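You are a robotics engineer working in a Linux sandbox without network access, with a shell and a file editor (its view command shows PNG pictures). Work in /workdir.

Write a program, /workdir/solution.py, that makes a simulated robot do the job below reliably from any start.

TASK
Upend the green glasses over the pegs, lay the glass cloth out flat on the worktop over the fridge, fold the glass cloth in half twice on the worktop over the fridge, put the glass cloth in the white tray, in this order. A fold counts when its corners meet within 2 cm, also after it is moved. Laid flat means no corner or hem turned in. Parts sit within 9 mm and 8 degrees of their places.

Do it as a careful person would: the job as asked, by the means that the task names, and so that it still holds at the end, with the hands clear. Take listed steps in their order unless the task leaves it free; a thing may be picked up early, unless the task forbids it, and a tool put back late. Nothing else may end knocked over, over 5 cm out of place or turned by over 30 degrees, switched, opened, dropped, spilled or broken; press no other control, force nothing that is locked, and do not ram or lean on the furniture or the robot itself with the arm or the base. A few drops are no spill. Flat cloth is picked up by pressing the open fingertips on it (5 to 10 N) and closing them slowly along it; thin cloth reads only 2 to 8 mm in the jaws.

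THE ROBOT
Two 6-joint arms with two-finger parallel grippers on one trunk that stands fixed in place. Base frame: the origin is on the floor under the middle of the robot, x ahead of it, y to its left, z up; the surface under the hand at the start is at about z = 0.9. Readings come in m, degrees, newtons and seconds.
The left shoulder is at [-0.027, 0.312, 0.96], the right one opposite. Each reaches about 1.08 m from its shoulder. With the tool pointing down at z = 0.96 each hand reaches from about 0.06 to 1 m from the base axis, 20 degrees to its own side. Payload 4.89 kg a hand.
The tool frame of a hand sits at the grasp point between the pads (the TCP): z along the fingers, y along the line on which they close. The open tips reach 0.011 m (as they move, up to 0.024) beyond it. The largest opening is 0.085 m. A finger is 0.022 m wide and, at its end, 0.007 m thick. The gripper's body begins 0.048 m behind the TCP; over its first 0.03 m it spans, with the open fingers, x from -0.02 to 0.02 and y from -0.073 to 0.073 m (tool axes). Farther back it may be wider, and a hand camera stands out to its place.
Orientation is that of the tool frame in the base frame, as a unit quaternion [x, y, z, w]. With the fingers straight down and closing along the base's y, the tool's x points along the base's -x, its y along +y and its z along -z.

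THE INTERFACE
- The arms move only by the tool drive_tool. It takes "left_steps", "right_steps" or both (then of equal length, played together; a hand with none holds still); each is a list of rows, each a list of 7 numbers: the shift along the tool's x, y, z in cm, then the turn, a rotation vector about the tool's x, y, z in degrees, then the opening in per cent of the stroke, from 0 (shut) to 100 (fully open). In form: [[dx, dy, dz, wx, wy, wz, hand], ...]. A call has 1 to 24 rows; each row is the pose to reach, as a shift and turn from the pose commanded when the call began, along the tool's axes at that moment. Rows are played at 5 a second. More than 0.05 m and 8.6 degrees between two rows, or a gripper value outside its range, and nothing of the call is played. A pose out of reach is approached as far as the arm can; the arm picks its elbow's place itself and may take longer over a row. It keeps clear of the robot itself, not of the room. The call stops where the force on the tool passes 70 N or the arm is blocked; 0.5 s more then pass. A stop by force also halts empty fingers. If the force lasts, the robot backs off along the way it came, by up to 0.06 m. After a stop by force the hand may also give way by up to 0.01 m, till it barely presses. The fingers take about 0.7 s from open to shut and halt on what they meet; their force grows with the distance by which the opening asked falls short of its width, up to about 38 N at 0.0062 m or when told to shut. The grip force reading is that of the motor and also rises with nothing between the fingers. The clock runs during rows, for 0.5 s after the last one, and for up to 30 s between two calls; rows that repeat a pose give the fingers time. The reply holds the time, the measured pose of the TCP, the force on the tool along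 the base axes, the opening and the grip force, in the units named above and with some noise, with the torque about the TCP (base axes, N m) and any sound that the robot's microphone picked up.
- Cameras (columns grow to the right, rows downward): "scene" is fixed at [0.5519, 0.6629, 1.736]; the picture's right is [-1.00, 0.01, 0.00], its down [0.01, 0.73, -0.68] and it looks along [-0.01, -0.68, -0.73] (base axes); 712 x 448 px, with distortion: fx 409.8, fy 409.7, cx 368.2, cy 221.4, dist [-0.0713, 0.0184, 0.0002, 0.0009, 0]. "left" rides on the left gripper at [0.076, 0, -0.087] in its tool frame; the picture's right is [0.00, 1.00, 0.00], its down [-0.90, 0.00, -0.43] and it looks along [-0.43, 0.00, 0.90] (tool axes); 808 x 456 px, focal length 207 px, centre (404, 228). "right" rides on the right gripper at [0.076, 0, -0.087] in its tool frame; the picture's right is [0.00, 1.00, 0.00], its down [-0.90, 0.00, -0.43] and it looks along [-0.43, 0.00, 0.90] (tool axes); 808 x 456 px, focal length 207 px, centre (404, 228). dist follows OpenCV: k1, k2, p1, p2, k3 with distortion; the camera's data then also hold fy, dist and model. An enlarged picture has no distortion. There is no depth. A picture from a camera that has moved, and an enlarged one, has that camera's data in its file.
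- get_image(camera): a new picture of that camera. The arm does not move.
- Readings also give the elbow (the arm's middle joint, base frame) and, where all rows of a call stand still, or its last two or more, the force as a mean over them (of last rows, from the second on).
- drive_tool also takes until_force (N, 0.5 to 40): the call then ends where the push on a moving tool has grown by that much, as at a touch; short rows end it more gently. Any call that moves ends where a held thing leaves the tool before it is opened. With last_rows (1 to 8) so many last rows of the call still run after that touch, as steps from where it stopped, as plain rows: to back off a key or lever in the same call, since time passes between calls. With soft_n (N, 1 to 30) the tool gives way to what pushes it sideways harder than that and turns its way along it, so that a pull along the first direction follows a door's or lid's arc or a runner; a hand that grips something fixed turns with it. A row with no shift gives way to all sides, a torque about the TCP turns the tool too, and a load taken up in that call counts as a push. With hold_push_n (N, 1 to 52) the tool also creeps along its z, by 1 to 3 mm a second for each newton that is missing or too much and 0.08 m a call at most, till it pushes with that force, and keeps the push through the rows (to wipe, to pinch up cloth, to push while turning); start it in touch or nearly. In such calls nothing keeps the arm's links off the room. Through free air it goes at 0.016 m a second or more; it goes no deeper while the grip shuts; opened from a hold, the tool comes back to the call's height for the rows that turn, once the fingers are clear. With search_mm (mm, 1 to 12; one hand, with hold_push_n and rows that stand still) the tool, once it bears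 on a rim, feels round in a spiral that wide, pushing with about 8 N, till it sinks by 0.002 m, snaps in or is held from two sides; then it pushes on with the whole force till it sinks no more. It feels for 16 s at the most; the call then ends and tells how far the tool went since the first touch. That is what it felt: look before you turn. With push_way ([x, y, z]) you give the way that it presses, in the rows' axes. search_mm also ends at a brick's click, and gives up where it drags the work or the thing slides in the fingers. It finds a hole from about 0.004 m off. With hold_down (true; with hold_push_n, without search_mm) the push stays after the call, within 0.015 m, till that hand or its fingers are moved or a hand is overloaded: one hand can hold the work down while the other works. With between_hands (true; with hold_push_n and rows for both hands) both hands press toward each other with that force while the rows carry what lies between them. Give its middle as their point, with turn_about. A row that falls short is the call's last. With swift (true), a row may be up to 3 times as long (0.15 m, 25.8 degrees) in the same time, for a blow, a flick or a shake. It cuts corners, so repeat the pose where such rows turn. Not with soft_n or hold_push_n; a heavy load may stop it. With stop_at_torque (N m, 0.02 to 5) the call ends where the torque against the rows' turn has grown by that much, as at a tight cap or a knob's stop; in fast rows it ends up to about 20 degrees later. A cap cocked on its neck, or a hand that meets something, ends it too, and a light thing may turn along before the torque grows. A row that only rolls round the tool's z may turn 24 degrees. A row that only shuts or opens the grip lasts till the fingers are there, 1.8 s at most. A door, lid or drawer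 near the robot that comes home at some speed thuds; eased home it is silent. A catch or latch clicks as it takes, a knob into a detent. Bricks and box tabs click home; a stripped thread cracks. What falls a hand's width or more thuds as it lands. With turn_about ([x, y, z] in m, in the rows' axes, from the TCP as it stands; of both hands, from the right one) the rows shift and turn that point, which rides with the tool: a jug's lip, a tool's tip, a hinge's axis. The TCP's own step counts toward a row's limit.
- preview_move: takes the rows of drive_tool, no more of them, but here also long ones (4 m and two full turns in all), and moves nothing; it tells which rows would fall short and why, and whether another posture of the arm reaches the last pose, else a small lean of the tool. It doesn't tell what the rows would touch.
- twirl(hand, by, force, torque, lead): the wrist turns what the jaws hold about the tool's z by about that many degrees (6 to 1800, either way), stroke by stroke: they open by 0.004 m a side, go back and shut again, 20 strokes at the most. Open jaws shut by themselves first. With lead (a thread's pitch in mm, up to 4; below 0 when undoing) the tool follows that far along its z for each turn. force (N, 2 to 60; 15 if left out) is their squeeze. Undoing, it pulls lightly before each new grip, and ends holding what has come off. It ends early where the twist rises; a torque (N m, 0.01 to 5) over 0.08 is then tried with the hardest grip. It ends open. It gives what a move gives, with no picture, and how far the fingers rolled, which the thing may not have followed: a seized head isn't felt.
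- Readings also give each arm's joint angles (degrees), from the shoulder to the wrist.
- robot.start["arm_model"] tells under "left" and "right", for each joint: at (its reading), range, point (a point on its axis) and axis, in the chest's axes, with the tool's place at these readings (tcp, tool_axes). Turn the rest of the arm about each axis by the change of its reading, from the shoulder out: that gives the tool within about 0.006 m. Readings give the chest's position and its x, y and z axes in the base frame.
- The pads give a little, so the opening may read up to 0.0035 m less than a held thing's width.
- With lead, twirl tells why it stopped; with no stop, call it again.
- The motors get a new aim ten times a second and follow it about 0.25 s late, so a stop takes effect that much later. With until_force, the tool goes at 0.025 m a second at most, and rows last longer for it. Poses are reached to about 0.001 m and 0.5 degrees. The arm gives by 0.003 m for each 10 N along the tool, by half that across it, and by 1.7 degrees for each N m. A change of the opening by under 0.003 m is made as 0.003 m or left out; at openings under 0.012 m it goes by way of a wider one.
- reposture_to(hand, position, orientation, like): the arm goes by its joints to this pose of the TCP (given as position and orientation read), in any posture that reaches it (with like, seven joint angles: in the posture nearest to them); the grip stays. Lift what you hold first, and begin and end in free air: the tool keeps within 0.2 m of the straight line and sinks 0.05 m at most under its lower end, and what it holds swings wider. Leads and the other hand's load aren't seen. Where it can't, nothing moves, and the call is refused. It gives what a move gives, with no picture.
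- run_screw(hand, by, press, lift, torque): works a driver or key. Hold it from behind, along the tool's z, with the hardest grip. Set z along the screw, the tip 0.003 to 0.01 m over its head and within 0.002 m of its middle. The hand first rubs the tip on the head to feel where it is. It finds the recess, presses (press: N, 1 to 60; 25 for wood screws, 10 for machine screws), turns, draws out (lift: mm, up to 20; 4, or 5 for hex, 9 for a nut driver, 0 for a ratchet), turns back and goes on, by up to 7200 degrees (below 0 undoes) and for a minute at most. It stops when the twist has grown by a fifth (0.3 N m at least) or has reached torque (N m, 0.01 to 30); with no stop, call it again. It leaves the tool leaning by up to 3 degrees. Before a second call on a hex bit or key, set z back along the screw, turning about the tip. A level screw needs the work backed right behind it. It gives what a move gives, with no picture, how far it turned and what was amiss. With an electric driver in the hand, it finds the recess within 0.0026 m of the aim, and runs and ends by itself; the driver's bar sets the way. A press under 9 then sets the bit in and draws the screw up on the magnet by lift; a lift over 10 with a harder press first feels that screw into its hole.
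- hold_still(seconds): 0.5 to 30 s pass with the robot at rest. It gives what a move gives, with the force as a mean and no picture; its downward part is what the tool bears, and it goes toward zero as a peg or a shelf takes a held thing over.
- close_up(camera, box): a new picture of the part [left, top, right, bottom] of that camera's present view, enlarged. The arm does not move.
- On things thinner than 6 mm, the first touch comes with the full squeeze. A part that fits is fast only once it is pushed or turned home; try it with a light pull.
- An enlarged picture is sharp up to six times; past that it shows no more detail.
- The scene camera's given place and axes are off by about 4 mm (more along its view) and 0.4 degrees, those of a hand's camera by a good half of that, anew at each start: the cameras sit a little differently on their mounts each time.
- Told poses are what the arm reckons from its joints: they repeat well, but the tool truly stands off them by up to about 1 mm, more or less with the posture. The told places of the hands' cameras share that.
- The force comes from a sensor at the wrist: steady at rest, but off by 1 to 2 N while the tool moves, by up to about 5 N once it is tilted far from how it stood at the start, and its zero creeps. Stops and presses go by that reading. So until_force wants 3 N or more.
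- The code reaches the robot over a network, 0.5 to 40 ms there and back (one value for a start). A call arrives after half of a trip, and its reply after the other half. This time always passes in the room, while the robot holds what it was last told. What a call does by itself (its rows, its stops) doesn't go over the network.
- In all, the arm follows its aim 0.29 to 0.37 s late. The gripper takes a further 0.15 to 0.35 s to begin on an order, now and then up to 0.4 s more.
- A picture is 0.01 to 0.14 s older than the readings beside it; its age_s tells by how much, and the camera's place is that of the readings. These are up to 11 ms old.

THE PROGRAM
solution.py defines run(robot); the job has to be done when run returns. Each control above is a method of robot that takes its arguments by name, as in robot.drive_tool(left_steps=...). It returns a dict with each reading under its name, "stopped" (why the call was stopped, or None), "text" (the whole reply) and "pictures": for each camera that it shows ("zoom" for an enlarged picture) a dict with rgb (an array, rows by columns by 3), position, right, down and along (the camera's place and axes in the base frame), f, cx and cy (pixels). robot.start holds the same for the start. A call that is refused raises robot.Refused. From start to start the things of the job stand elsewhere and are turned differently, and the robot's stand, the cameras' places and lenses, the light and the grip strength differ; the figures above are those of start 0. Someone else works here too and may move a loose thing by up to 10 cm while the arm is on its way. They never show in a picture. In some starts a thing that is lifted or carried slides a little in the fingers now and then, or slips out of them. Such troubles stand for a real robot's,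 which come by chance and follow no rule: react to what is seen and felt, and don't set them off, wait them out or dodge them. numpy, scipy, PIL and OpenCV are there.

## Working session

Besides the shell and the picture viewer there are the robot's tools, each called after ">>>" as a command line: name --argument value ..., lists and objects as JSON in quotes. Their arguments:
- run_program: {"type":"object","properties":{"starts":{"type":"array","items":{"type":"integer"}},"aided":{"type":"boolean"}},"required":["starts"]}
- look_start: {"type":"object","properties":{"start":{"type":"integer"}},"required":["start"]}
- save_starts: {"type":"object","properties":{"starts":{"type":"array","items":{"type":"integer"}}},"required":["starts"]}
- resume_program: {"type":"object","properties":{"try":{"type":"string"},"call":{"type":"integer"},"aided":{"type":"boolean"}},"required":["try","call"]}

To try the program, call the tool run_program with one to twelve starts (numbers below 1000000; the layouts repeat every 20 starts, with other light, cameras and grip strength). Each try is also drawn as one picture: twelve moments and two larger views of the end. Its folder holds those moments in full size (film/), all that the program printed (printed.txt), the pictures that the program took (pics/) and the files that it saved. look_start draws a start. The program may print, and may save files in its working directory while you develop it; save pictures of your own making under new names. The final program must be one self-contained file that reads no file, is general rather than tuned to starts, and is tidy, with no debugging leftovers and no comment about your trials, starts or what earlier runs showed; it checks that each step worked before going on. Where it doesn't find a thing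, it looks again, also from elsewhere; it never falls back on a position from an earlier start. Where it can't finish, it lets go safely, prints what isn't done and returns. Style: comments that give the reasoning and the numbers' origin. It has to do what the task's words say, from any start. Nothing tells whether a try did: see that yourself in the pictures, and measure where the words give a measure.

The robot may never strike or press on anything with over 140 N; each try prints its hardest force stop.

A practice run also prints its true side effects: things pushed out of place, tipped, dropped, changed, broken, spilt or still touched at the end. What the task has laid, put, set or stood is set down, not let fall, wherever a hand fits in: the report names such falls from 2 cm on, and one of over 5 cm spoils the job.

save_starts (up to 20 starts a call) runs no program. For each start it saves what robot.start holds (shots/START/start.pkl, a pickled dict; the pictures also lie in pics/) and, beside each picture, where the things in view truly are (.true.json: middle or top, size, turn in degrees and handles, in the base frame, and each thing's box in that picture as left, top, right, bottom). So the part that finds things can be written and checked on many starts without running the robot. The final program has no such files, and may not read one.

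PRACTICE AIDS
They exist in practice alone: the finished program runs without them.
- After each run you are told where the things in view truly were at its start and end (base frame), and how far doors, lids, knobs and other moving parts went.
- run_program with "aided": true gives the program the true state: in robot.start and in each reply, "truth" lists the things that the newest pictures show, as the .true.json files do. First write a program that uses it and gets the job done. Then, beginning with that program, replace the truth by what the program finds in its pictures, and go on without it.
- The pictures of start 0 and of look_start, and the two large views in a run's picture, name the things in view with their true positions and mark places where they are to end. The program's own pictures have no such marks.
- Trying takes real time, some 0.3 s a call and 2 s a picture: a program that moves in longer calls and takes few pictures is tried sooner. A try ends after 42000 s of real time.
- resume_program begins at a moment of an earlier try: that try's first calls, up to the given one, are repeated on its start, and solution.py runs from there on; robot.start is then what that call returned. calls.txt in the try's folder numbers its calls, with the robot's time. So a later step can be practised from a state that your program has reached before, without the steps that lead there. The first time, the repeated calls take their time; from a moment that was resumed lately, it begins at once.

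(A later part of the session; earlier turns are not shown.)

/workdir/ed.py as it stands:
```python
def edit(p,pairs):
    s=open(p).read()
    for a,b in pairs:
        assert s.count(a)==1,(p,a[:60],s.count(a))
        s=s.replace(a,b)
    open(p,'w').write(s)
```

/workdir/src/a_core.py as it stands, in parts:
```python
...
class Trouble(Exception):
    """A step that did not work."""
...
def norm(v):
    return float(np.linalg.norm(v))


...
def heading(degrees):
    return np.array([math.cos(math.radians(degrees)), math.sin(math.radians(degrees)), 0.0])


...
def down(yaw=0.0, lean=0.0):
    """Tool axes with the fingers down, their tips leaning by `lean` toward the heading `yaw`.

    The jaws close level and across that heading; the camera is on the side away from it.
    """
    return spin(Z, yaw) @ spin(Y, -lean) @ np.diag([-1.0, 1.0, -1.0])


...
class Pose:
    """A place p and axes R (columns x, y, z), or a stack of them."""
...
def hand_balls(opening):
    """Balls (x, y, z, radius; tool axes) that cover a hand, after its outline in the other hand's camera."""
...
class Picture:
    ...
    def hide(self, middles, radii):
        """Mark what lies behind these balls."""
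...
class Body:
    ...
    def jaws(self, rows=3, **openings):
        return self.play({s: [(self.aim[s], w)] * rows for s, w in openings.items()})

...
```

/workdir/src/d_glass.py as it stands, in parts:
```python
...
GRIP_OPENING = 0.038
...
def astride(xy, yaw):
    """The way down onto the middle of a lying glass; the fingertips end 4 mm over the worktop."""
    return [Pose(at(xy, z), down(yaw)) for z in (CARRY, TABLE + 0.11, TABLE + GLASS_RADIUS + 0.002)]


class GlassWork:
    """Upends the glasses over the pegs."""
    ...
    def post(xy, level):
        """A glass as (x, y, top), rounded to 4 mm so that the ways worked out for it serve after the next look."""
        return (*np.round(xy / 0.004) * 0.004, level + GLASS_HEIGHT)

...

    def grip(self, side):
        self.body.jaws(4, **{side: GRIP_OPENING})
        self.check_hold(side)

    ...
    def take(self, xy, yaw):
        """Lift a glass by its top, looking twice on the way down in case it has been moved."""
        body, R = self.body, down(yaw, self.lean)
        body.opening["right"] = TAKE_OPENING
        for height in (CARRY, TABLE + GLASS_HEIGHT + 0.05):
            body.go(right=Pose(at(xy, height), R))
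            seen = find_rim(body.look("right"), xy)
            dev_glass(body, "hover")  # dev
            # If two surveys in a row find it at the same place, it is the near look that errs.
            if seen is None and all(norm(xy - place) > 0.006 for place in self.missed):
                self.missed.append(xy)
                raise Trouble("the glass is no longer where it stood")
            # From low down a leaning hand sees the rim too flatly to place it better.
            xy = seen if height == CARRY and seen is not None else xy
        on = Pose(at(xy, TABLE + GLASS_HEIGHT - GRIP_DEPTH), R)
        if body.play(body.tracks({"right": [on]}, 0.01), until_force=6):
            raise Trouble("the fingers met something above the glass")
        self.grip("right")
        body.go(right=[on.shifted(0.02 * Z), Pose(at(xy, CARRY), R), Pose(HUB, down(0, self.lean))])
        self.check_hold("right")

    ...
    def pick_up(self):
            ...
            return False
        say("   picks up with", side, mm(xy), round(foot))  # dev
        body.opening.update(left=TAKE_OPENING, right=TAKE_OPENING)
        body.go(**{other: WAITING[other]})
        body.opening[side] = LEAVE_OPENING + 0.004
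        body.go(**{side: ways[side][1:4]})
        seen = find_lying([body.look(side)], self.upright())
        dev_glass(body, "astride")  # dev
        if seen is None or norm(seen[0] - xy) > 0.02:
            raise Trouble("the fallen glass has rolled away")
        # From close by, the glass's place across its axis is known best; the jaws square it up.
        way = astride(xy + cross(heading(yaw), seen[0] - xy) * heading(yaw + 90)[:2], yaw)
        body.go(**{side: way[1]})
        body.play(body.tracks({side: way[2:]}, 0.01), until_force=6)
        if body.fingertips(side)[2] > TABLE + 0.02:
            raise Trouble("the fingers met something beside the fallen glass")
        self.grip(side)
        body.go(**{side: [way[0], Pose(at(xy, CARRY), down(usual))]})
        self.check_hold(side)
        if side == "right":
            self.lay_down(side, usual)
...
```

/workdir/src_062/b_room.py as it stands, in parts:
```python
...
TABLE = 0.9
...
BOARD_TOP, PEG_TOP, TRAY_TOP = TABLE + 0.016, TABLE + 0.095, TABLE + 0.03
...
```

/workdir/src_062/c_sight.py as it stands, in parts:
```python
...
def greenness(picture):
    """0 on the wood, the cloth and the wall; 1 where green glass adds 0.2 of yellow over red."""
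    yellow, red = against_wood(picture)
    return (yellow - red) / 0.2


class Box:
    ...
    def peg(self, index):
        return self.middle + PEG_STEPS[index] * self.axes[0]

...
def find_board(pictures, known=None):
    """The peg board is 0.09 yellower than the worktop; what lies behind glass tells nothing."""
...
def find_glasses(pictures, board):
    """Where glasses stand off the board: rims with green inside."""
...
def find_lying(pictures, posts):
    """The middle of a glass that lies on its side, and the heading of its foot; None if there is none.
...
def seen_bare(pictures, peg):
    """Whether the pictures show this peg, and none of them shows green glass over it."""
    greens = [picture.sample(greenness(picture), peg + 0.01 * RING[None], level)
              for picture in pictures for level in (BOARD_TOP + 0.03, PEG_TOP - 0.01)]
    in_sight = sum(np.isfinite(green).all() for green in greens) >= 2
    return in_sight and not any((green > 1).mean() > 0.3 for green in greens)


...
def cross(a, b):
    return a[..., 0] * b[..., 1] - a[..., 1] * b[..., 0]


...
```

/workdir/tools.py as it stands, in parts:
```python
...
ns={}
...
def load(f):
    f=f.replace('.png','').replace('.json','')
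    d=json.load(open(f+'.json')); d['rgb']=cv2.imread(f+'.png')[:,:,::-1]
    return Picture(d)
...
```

```bash
cd /workdir && cat tools.py | head -60; cat > t_l1.py <<'E'
from t_c1 import *
ns['print']=lambda *a:sys.stderr.write(' '.join(map(str,a))+'\n'); ns['mm']=lambda p:np.round(np.array(p)*1000)
d='runs/062_start139/pics/'
ims=[]
for f in ('192_left.png','213_left.png','167_right.png'):
    p=load(d+f)
    R=p.R@np.linalg.inv(np.array([[0,1,0],[-.9,0,-.43],[-.43,0,.9]]).T); hand=Pose(p.p-R@np.array([.076,0,-.087]),R)
    b=hand_balls(.07); p.hide(hand.p+b[:,:3]@hand.R.T,b[:,3]+.006)
    sys.stderr.write(str((f,hand.p,find_lying([p],[])))+'\n')
    g=np.clip(greenness(p)/2,0,1); g[p.hidden]*=.3
    ims.append((g*255).astype(np.uint8))
cv2.imwrite('v/a.png',np.vstack(ims))
E
python t_l1.py
```

```text
import json,glob,pickle,sys,cv2,numpy as np
ns={}
for f in sorted(glob.glob('/workdir/src/*.py')): exec(compile(open(f).read(),f,'exec'),ns)
globals().update({k:v for k,v in ns.items() if not k.startswith('__')})
def load(f):
    f=f.replace('.png','').replace('.json','')
    d=json.load(open(f+'.json')); d['rgb']=cv2.imread(f+'.png')[:,:,::-1]
    return Picture(d)
def draw(im,pic,pts,col=(0,255,255),k=1,closed=True):
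    px=(pic.pixels(pts)+0.5)*k-0.5
    cv2.polylines(im,[np.round(px*16).astype(np.int32)],closed,col,1,cv2.LINE_AA,4)
def ring(c,r,n=40):
    a=np.linspace(0,2*np.pi,n,endpoint=False); return np.array(c)+r*np.c_[np.cos(a),np.sin(a),0*a]
def big(pic,k=2):
    return cv2.resize(pic.rgb[:,:,::-1],None,fx=k,fy=k,interpolation=cv2.INTER_CUBIC)
def truth(s):
    T={}
    for c in ['scene','right','left']:
        for t in json.load(open(f'/workdir/shots/{s%20}/pics/000_{c}.true.json'))['things']:
            T[t['name']+str(t.get('centre',''))]=t
    T=list(T.values())
    return dict(glasses=np.array([t['centre'] for t in T if 'juice' in t['name']]),board=[t for t in T if t['name']=='peg board'][0],tray=[t for t in T if t['name']=='white tray'][0])
def plan(pic,x0,x1,y0,y1,k=2000,z=0.901):
    """rectified top view: image right=+y, down=+x"""
    yy,xx=np.meshgrid(np.arange(y0,y1,1/k),np.arange(x0,x1,1/k))
    m=pic.pixels(np.stack([xx,yy,0*xx+z],-1)).astype(np.float32)
    return cv2.remap(pic.rgb[:,:,::-1],m[...,0],m[...,1],cv2.INTER_CUBIC)
def pics(run,kind=''):
    return [f for f in sorted(glob.glob(f'/workdir/runs/{run:03d}_*/pics/*{kind}*.png'),key=lambda f:int(f.split('/')[-1].split('_')[0]))]   lying [ 661. -521.] [ 51. 189.]
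   lighter -0.03
('192_left.png', array([0.50933412, 0.10409972, 1.00817799]), (array([ 0.66074246, -0.52094787]), np.float64(111.29735565185547)))
   lying [ 661. -521.] [ 51. 189.]
   lighter -0.03
('213_left.png', array([0.50936149, 0.10456736, 1.00804761]), (array([ 0.66052634, -0.52108806]), np.float64(111.47680282592773)))
   lying [ 920. -498.] [138. 375.]
('167_right.png', array([ 0.61478108, -0.27504807,  1.01149955]), None)
```

```bash
cd /workdir && cat > t_l1.py <<'E'
from t_c1 import *
ns['print']=lambda *a:sys.stderr.write(' '.join(map(str,a))+'\n'); ns['mm']=lambda p:np.round(np.array(p)*1000)
pr=ns['print']
d='runs/062_start139/pics/'
def hload(f,w):
    p=load(d+f); j=json.load(open(d+f[:-4]+'.json'))
    return p
def mask(p,R,w):
    hand=Pose(p.p-R@np.array([.076,0,-.087]),R); b=hand_balls(w); p.hide(hand.p+b[:,:3]@hand.R.T,b[:,3]+.006)
P=[load(d+f'{n}_zoom.png') for n in (181,183,186,188)]
for p in P: mask(p,down(),0)
B=find_board(P); G=find_glasses(P,B); filled=[j for j in range(5) if not seen_bare(P,B.peg(j))]
pr(B.middle,G,filled)
posts=[GlassWork.post(xy,TABLE) for xy in G]+[GlassWork.post(B.peg(j),BOARD_TOP) for j in filled]
pr(find_lying(P,posts))
ims=[]
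for f in ('192_left.png','213_left.png'):
    p=load(d+f)
    R=p.R@np.linalg.inv(np.array([[0,1,0],[-.9,0,-.43],[-.43,0,.9]]).T); mask(p,R,.07)
    pr(f,find_lying([p],posts))
    g=np.clip(greenness(p)/2,0,1); g[p.hidden]*=.3
    ims.append((g*255).astype(np.uint8))
cv2.imwrite('v/a.png',np.vstack(ims))
E
python t_l1.py
```

```text
[ 0.81370142 -0.36897629] [array([ 0.663, -0.529])] [0, 2, 3, 4]
   lying [511. 102.] [ 57. 156.]
   lighter -0.06
(array([0.51075059, 0.1022873 ]), np.float64(160.7099380493164))
   lying [529.  93.] [ 48. 165.]
   lighter -0.24
192_left.png (array([0.52887595, 0.09340875]), np.float64(160.01691436767578))
   lying [530.  93.] [ 48. 164.]
   lighter -0.23
213_left.png (array([0.5299716 , 0.09337708]), np.float64(159.8636932373047))
```

View /workdir/v/a.png

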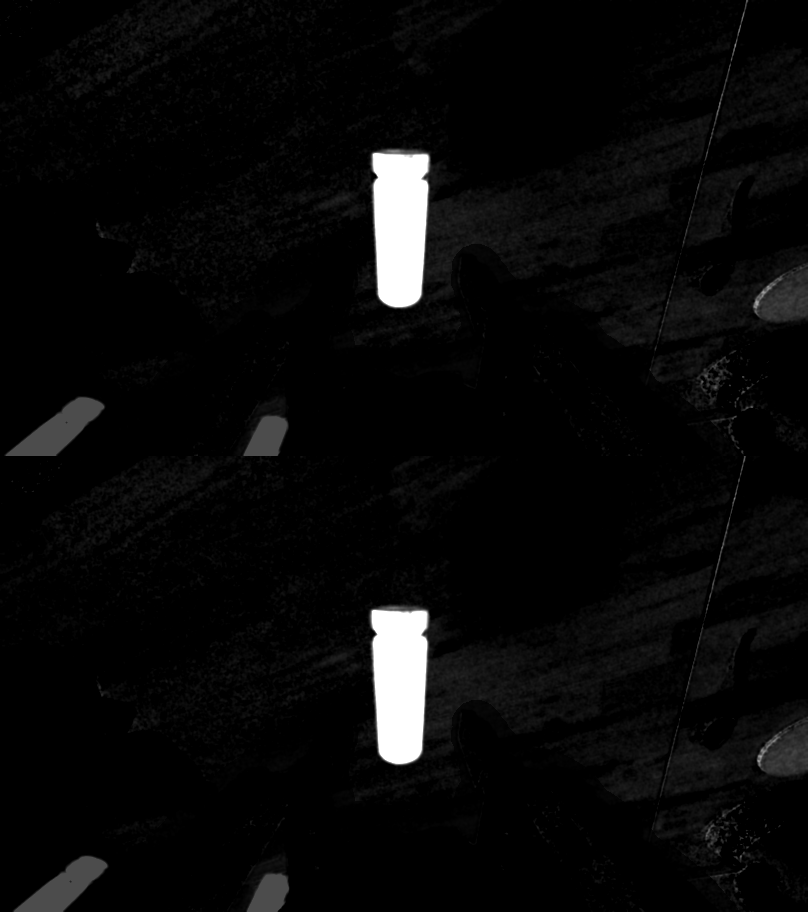

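```bash
cd /workdir && python - <<'E'
from ed import edit
edit('src/d_glass.py',[
('''    def grip(self, side):
        self.body.jaws(4, **{side: GRIP_OPENING})
''','''    def doubt(self, xy, complaint):
        """A near look has missed a glass. If a second survey finds it at the same place, it is that look that errs."""
        if all(norm(xy - place) > 0.006 for place in self.missed):
            self.missed.append(xy)
            raise Trouble(complaint)

    def grip(self, side):
        self.body.jaws(4, **{side: GRIP_OPENING})
'''),
('''            # If two surveys in a row find it at the same place, it is the near look that errs.
            if seen is None and all(norm(xy - place) > 0.006 for place in self.missed):
                self.missed.append(xy)
                raise Trouble("the glass is no longer where it stood")
''','''            if seen is None:
                self.doubt(xy, "the glass is no longer where it stood")
'''),
('''        if seen is None or norm(seen[0] - xy) > 0.02:
            raise Trouble("the fallen glass has rolled away")
        # From close by, the glass's place across its axis is known best; the jaws square it up.
        way = astride(xy + cross(heading(yaw), seen[0] - xy) * heading(yaw + 90)[:2], yaw)
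''','''        # The near look tells the place across the glass's axis best; along it, each slanting view errs by up to 2 cm.
        if seen is not None and norm(seen[0] - xy) < 0.04:
            xy = xy + cross(heading(yaw), seen[0] - xy) * heading(yaw + 90)[:2]
        else:
            self.doubt(xy, "the fallen glass has rolled away")
        way = astride(xy, yaw)
'''),
])
E
sed -n 1,370p src/e_cloth.py
```

```text
# The cloth, measured flat; and where it is worked on: on the worktop over the fridge (x 0.32 to 0.82,
# y -0.24 to 0.36), as far from the peg board's side as the reach of both hands allows.
CLOTH_LENGTH, CLOTH_WIDTH = 0.44, 0.32
HANGING = np.array([0.5, 0.06, 0.36])
WORKTOP = Map((FRONT_EDGE, 0.83), (-0.58, 0.39))
LOOKOUTS = {"left": Pose([0.57, 0.21, 1.26], down()), "right": Pose([0.56, -0.23, 1.25], down())}
OVER_TRAY = Pose([0.47, -0.45, 1.15], down())
ASIDE = Pose([0.45, -0.3, 1.2], down(45))
SURVEY_BOXES = {"left": [104, 0, 604, 282], "right": [204, 0, 704, 282]}
# Beyond this y the right camera cannot rule out the lamp's glare in the left one, which has to look twice.
FAR_LEFT = 0.345

# Two ways to take a corner, as (the hand's turn against the diagonal, depth along it, opening).
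# Closed along the diagonal, the jaws raise a pleat from which the cloth hangs smooth, and which they can
# draw out again on the bare worktop. Closed across it, they fold the corner into a little fin and take
# all its layers; the tip stays at the fingers' edge, where it can be placed on other cloth.
PLEAT, BUNCH, PINCH_PUSH = (90, 0.042, 0.052), (0, 0.026, 0.066), 7
# Empty jaws read up to 0.4 mm, held cloth 1.3 mm or more. A full pleat reads 1.9 mm or more; a thinner
# pinch has only the hem's rim, which pulls out under the cloth's weight.
HOLDS_CLOTH, GOOD_PINCH = 0.0008, 0.0018
# By the number of layers: how far a hem is made to jut over the worktop's edge for a finger to get under
# it (one layer droops soonest; several never end quite flush), and how far behind it a red line runs.
OVERHANG, RED_LINE = {1: 0.016, 2: 0.019, 4: 0.023}, {1: 0.04, 2: 0.06, 4: None}
# Shut jaws read 0.7 mm and 0.85 mm for each layer: less than THINNEST means that some are missing, and more
# than DOUBLED that a single one is bent back on itself.
THINNEST, DOUBLED = {1: 0.001, 2: 0.002, 4: 0.003}, 0.00215
# The jaws take it 4 mm off that edge and 22 mm inside its corners, pointing 35 degrees forward: more,
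# and the elbows fold up.
GRIP_X, GRIP_INSIDE, SCOOP_TILT = FRONT_EDGE - 0.004, 0.022, 35
# Pressed with 9 N, a single layer follows the fingers in full; under more, the lowest lags by 3 mm.
SHOVE_PUSH, SHOVE_LAG = 9, {1: 0.0, 2: 0.003, 4: 0.003}
# The hands' way round a fold sets where its crease forms. With this much added to its height the upper
# corners land on the lower ones; the hands stop short of there by the slack that runs out when they let go.
BEND, RUN_ON = {1: 0.005, 2: 0.017}, {1: 0.011, 2: 0.025}
SIGNS = {"left": 1, "right": -1}
# Five times the turns of an undisturbed job: enough to spread the cloth afresh twice.
TURNS = 60


class Hem:
    """Two hands that hold the ends of an edge and move as one.

    `line` is the heading from the right hand to the left one, `twists` are the hands' yaws against it.
    """

    def __init__(self, grips, twists, leans=None):
        across = grips["left"] - grips["right"]
        self.middle, self.half = (grips["left"] + grips["right"]) / 2, norm(across) / 2
        self.line = 90 + wrapped(bearing(across) - 90)
        self.twists, self.leans = twists, leans or dict.fromkeys(SIDES, 0.0)

    def poses(self, middle, height, line=90.0, tilt=0.0, half=None):
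        """Both hands, with their fingertips this high over the worktop; `tilt` leans them forward for reach."""
        return {side: fingertips_at(at(middle, TABLE + height) + sign * (half or self.half) * heading(line),
                                    spin(Y, -tilt) @ down(line + self.twists[side], self.leans[side]))
                for side, sign in zip(SIDES, (1, -1))}


def grip_for(corner, wider=0.0):
    turn, depth, opening = PLEAT if corner.match else BUNCH
    return turn, depth + wider / 2, opening + wider


def by_side(stations):
    return {side: [station[side] for station in stations] for side in stations[0]}


def lower_finger_at(place, R, opening):
    """The pose that puts the tip of a tilted hand's lower pad there."""
    return fingertips_at(place + opening / 2 * R[:, 1] * np.sign(R[2, 1]), R, opening)


class ClothWork:
    """Spreads the cloth, folds it twice and lays it in the tray."""

    def __init__(self, body, tray, posts):
        self.body, self.tray, self.posts = body, tray, posts
        self.last_held, self.tried = [], []
        self.layers, self.short_end, self.facing = 1, -1, False
        # What was done to it last; the ironings in all; the ironings and trailings since it was last draped.
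        self.just, self.ironings, self.ironed, self.trails = None, 0, 0, 0
        self.pulled, self.slant, self.reversals, self.kinked = 0, 0.0, 0, False

    # Looking

    def withdraw(self):
        """Both hands to their lookouts, each turning the way round that leaves the most room."""
        body, options = self.body, []
        for turns in itertools.product((0, 180), repeat=2):
            ways = {}
            for side, turn in zip(SIDES, turns):
                raised = body.aim[side].shifted(max(0.0, TABLE + 0.14 - body.aim[side].p[2]) * Z)
                halfway = raised.toward(LOOKOUTS[side], 0.5)
                ways[side] = [raised, Pose(halfway.p, spin(Z, turn) @ halfway.R), LOOKOUTS[side]]
            options.append((min(body.room(ways, 0.03, self.posts), 0.01) - sum(turns) * 1e-5, len(options), ways))
        body.opening.update(left=0.0, right=0.0)
        body.go(**max(options)[2])

    def survey(self):
        """Look at the worktop with both hands' cameras, if need be from other places; None if no cloth is seen."""
        body = self.body
        self.withdraw()
        if any(map(self.holds, SIDES)):
            raise Trouble("the cloth has caught on a finger")
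        for shift in ((0, 0, 0), (0.1, -0.1, 0), (-0.08, -0.16, -0.03)):
            if any(shift):
                body.go(**{side: LOOKOUTS[side].shifted(shift) for side in SIDES})
            pictures = [body.look(side, SURVEY_BOXES[side]) for side in SIDES]
            self.tray = find_tray(pictures[1:], self.tray)
            if self.tray is None:
                continue
            tray = self.tray.covers(WORKTOP.xy, 0.035)
            outline = pale_outline(pictures, WORKTOP, tray)
            if outline is not None and outline[:, 1].max() > FAR_LEFT + shift[1]:
                body.go(left=body.aim["left"].shifted(0.12 * Y))
                outline = pale_outline(pictures + [body.look("left", SURVEY_BOXES["left"])], WORKTOP, tray)
                body.go(left=LOOKOUTS["left"])
            if outline is not None:
                dev_sheet(body, Sheet(outline, pictures))  # dev
                return Sheet(outline, pictures)
        return None

    def curls_up(self, sheet):
        """Whether a near corner stands up by more than three times the 4 mm that the cameras' errors make."""
        return sheet.curl([sheet.pictures[0], self.body.look("right", [364, 0, 808, 250])]) > 0.012

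    def sharpened(self, corner, pictures, reach):
        """The corner with its tip as near pictures show it, or None if it is not within reach of its old place."""
        area = Map.around(corner.p + 0.02 * corner.inward, reach + 0.05)
        outline = pale_outline(pictures, area, self.tray.covers(area.xy, 0.012))
        if outline is None:
            return None
        seen = outline[np.argmin(outline @ corner.inward + (np.linalg.norm(outline - corner.p, axis=1) > reach))]
        print("   tip", mm(corner.p), mm(seen))  # dev
        return corner.moved(seen) if norm(seen - corner.p) < reach - 0.003 else None

    # Gripping

    @staticmethod
    def approach(corner, yaw, wider=0.0):
        """Two places to look at a corner from, far enough apart to tell glare from cloth, and the way down on it."""
        _, depth, opening = grip_for(corner, wider)
        return [fingertips_at(at(corner.p + inside * corner.inward, TABLE + height), down(yaw), opening)
                for inside, height in ((depth - 0.05, 0.14), (depth + 0.006, 0.085), (depth, 0.025), (depth, 0.006))]

    def pinch(self, corners, yaws):
        """Look at the corners from close by, then press the open fingers down and close them slowly.

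        A pleat that stays shut while the other hand tries again is apt to keep a kink. So the hands close one
        after the other, and after a miss both begin afresh.
        """
        body, wider = self.body, dict.fromkeys(corners, 0.0)
        self.tried += [corner.p for corner in corners.values()]
        for more in (0.012, 0.006, 0.0):
            openings = {side: grip_for(corner, wider[side])[2] for side, corner in corners.items()}
            pictures = {side: [] for side in corners}
            body.opening.update(openings)
            for station in (0, 1):
                body.go(**{side: self.approach(corners[side], yaws[side], wider[side])[station] for side in corners})
                for side in corners:
                    pictures[side].insert(0, body.look(side))
            corners = {side: self.sharpened(corner, pictures[side], 0.04) for side, corner in corners.items()}
            if None in corners.values():
                raise Trouble("a corner of the cloth is not where it was")
            body.go(**{side: self.approach(corners[side], yaws[side], wider[side])[2:] for side in corners})
            for side in sorted(corners, reverse=True):
                closing = [openings[side]] * 4 + [*np.arange(openings[side] - 0.006, 0.011, -0.006), 0, 0]
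                self.work_jaws([side], closing, PINCH_PUSH)
                dev(body, "pinched")  # dev
                if body.width(side) < GOOD_PINCH:
                    # Cloth that slid under the fingers rises more readily between wider ones.
                    wider[side] = more
                    break
            else:
                return
            for side in [side for side in corners if body.opening[side] == 0]:
                self.work_jaws([side], np.linspace(0.012, openings[side], 6), 3)
            body.go(**{side: body.aim[side].shifted(0.06 * Z) for side in corners})
        raise Trouble("the fingers do not catch the cloth")

    def work_jaws(self, sides, openings, push=None):
        """Move the jaws while the fingertips stay at their height, or keep pressing with `push`."""
        body = self.body
        tracks = {side: [(body.aim[side].back(tip(opening) - tip(body.opening[side])), opening) for opening in openings]
                  for side in sides}
        stopped = body.play(tracks, **({"hold_push_n": push} if push else {}))
        if stopped:
            raise Trouble(stopped)

    def holds(self, side):
        return self.body.opening[side] == 0 and HOLDS_CLOTH < self.body.width(side) < 0.025

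    def check_hold(self):
        if not all(map(self.holds, SIDES)):
            raise Trouble("the cloth is not in the fingers")

    def carry(self, stations, step=0.03):
        self.body.go(step=step, **by_side(stations))
        self.check_hold()

    def stretch(self, hem, middle, height, longest, tilt=0.0):
        """Part the hands till the edge pulls; ease it by the 3 mm that each hand runs on after that."""
        body = self.body
        body.play(body.tracks(by_side([hem.poses(middle, height, tilt=tilt, half=longest / 2)]), 0.0022), until_force=3)
        self.check_hold()
        hem.half = norm(body.fingertips("left") - body.fingertips("right")) / 2 - 0.003
        print("   span", round(2 * hem.half, 3), body.force("left"), body.force("right"))  # dev

    def let_go(self, opening=0.045):
        self.work_jaws(SIDES, [*np.linspace(0.012, opening, 4), opening, opening])
        self.body.go(step=0.025, **{side: self.body.aim[side].shifted(0.07 * Z) for side in SIDES})

    # Laying out flat

    def slide(self, sheet):
        """Press on the heap and draw it toward the worktop's middle: the corners that trail behind come open.

        The fingers press a little behind its middle, so as to take the whole of it along. Beyond about
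        0.24 m, half the cloth's diagonal, the corners would be drawn together again.
        """
        body, shift = self.body, np.array([0.49, 0.04]) - sheet.middle
        way, far = unit(shift), min(norm(shift), 0.24)
        start = sheet.middle - 0.036 * way + (0.05, 0)
        R = down(90 + wrapped(2 * (bearing(way) - 90)) / 2)
        body.opening["right"] = STROKE
        body.go(left=WAITING["left"],
                right=[fingertips_at(at(start, TABLE + up), R, STROKE) for up in (0.17, 0.025)])
        lengths = [0] * 7 + [*np.linspace(0.02, far, 12), far]
        track = [(body.aim["right"].shifted(length * at(way, 0)), STROKE) for length in lengths]
        body.play({"right": track}, hold_push_n=3)

    def plan_hold(self, pairs):
        """Of the ways to take a pair of corners, hang the cloth from them and drape it, the best one that has room.

        pairs holds (merit, a, b), where a's first edge leads to b.
        """
        options = []
        for (merit, a, b), left_holds_a, *flips in itertools.product(pairs, (True, False), (0, 180), (0, 180)):
            turn = abs(wrapped(bearing(a.p - b.p) + (-90 if left_holds_a else 90)))
            if turn < 120:
                # With its camera outside the corner a hand sees the tip best.
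                options.append((merit - sum(flips) / 900 - turn / 400, a, b, left_holds_a, flips))
        for _, a, b, left_holds_a, flips in sorted(options, key=lambda option: -option[0]):
            corners = dict(zip(SIDES, (a, b) if left_holds_a else (b, a)))
            yaws = {side: wrapped(corner.heading + grip_for(corner)[0] + flip)
                    for (side, corner), flip in zip(corners.items(), flips)}
            hem = Hem({side: corner.p + grip_for(corner)[1] * corner.inward for side, corner in corners.items()}, {})
            if hem.half < 0.07:
                continue
            for side, corner, back in zip(SIDES, corners.values(), (180, 0)):
                hem.twists[side] = yaws[side] - hem.line - wrapped(corner.edge(corner is a) + back - hem.line)
            shift, swing = HANGING[:2] - hem.middle, 90 - hem.line
            rise = [hem.poses(hem.middle + share * shift, up * HANGING[2], hem.line + turn * swing)
                    for share, up, turn in ((0, 0.17, 0), (0.5, 0.45, 0.1), (0.8, 0.72, 0.55), (1, 1, 1))]
            onward = by_side(rise + self.draping(hem, 0.175)[::3])
            ways = {side: self.approach(corners[side], yaws[side])[::3] + onward[side] for side in SIDES}
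            opening = max(grip_for(a)[2], grip_for(b)[2])
            if self.body.room(ways, opening, self.posts) > 0.012 and self.body.in_reach(ways, opening):
                print("   option", left_holds_a, flips, round(hem.line), mm(a.p), round(a.match, 2), mm(b.p), round(b.match, 2), round(_, 1))  # dev
                return corners, yaws, hem, rise
        return None

    def places(self, sheet):
        """Where to take the cloth, each with the odds that it is a corner: open corners, and the outline's spurs.

        A place where two tries have come to nothing is left out; where the hands held it last, little is to be gained.
        """
        odds = {corner: min(3 * corner.match - 1.7, 1.0) for corner in sheet.corners if corner.free > 0.03}
        spurs = [spur for spur in sheet.spurs() if all(norm(spur.p - corner.p) > 0.025 for corner in odds)]
        odds.update({spur: 0.1 + 10 * spur.free for spur in spurs})
        return {place: chance * (0.8 if any(norm(place.p - held) < 0.08 for held in self.last_held) else 1)
                for place, chance in odds.items() if sum(norm(place.p - tried) < 0.015 for tried in self.tried) < 2}

    def neighbours(self, sheet):
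        """Pairs of places that seem to share an edge, with their merits. A long edge leaves less to hang."""
        odds, pairs = self.places(sheet), []
        for a, b in itertools.permutations(odds, 2):
            long_edge = a.long_first if a.match else not b.long_first
            shared = max(a.leads_to(b.p, True), b.leads_to(a.p, False))
            if a.match and b.match and a.long_first != b.long_first and norm(b.p - a.p) < 0.025 + a.length(True):
                # Neighbours are mirror images, and the edge between them may lie in any curve. But so are the
                # peaks of a cloth that has been hung by its diagonal; their edges run on to its tips.
                facing = (heading(a.edge(True)) - heading(b.edge(False)))[:2] @ unit(b.p - a.p)
                onward = max((max(a.leads_to(place.p, True), b.leads_to(place.p, False))
                              for place in odds if place not in (a, b)), default=0.0)
                shared = max(shared, min(0.5 + 0.3 * facing, 1.0) * (1 - bool(self.last_held) * onward ** 2))
            chance = odds[a] * odds[b] * shared * (1 if long_edge else 0.8)
            if chance > 0.25:
                pairs.append((5 * chance, a, b))
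        return pairs

    def far_ends(self, sheet):
        """Pairs of places far apart. Hung from any two corners, even opposite ones, the cloth bares the other two."""
        odds = self.places(sheet)
        pairs = [(10 * norm(b.p - a.p) + 3 * (odds[a] + odds[b]), a, b) for a, b in itertools.combinations(odds, 2)]
        return [pair for pair in pairs if pair[0] > 4.8]

    @staticmethod
    def draping(hem, half):
        """The way on which the hanging cloth is laid toward the robot; the span tells which edge is held.

        A hem that lands curled under stays so, for cloth clings to cloth; so it is first drawn along
        while it barely touches, and then laid down at 45 degrees.
        """
        start, y, drop, lean = (0.69, HANGING[1], CLOTH_WIDTH, 20) if half > 0.15 else (0.73, 0.1, CLOTH_LENGTH, 42)
        return [hem.poses((x, y), up, tilt=tilt, half=half) for x, up, tilt in (
            (start, drop, lean), (start - 0.1, drop - 0.08, lean / 2), (0.395, 0.05, 0), (0.35, 0.008, 0))]

    def spread(self, pairs):
        """Hang the cloth from two corners and drape it over the worktop. False if no pair has room."""
        plan = self.plan_hold(pairs)
        if plan is None:
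            return False
        corners, yaws, hem, rise = plan
        self.pinch(corners, yaws)
        self.carry(rise)
        self.stretch(hem, HANGING[:2], HANGING[2], 0.5)
        dev(self.body, "hang")  # dev
        # A corner that slips out on the way down still leaves the cloth spread enough to go on from.
        self.body.go(step=0.03, **by_side(self.draping(hem, hem.half)))
        dev(self.body, "laid")  # dev
        self.last_held = [self.body.fingertips(side)[:2] for side in SIDES]
        self.let_go()
        return True

    @staticmethod
    def trail(side, yaw):
        """The ways on which one hand lifts the cloth clear and lays it out along the worktop; the other waits.

        To reach as high as its diagonal is long, the hand has to lean.
        """
        sign, other = SIGNS[side], SIDES[side == "left"]
        R = down(wrapped(180 * round((yaw + 90 * sign) / 180) - 90 * sign))
        stations = (0.47, 0.0, 0.33, 20), (0.47, -0.21, 0.55, 55), (0.47, -0.11, 0.47, 45), (0.5, 0.3, 0.007, 0)
        way = [fingertips_at(at((x, sign * y), TABLE + up), spin(X, -sign * lean) @ R) for x, y, up, lean in stations]
        return {side: way, other: [WAITING[other]]}

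    def lay_trail(self, side):
        ways = self.trail(side, bearing(-self.body.aim[side].R[:, 0]))
        self.body.go(**{other: way for other, way in ways.items() if other != side})
        self.body.go(**{side: ways[side]})
        self.last_held, self.trails = [self.body.fingertips(side)[:2]], self.trails + 1
        self.work_jaws([side], np.linspace(0.012, 0.045, 5))

    def draw_out(self, sheet):
        """Lift a heap by one place and trail it out. The tail is always a corner, so it is taken by that next."""
        odds, head = self.places(sheet), self.last_held[0] if self.trails else sheet.middle
        places = sorted(odds, key=lambda place: -odds[place] - 3 * norm(place.p - head))
        self.just = None
        for place, side, flip in itertools.product(places, SIDES, (0, 180)):
            yaw = wrapped(place.heading + grip_for(place)[0] + flip)
            ways, lift = self.trail(side, yaw), fingertips_at(at(place.p, TABLE + 0.15), down(yaw))
            ways[side][:0] = self.approach(place, yaw)[::3] + [lift]
            if self.body.room(ways, BUNCH[2], self.posts) > 0.012:
                self.body.go(**{other: way for other, way in ways.items() if other != side})
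                self.pinch({side: place}, {side: yaw})
                self.body.go(**{side: lift})
                return self.lay_trail(side)
        self.slide(sheet)

    def put_down(self):
        """After a mishap: lay down whatever the hands still hold, and let go."""
        body = self.body
        body.note(body.robot.hold_still(seconds=0.5))
        holding = [side for side in SIDES if self.holds(side)]
        if any(body.fingertips(side)[2] > TABLE + 0.03 or body.fingertips(side)[1] < -0.33 for side in holding):
            middle = np.mean([body.fingertips(side) for side in SIDES], 0)
            shifts = max(0.0, TABLE + 0.3 - middle[2]) * Z, np.array([0.5, 0.03, TABLE + 0.33]) - middle
```

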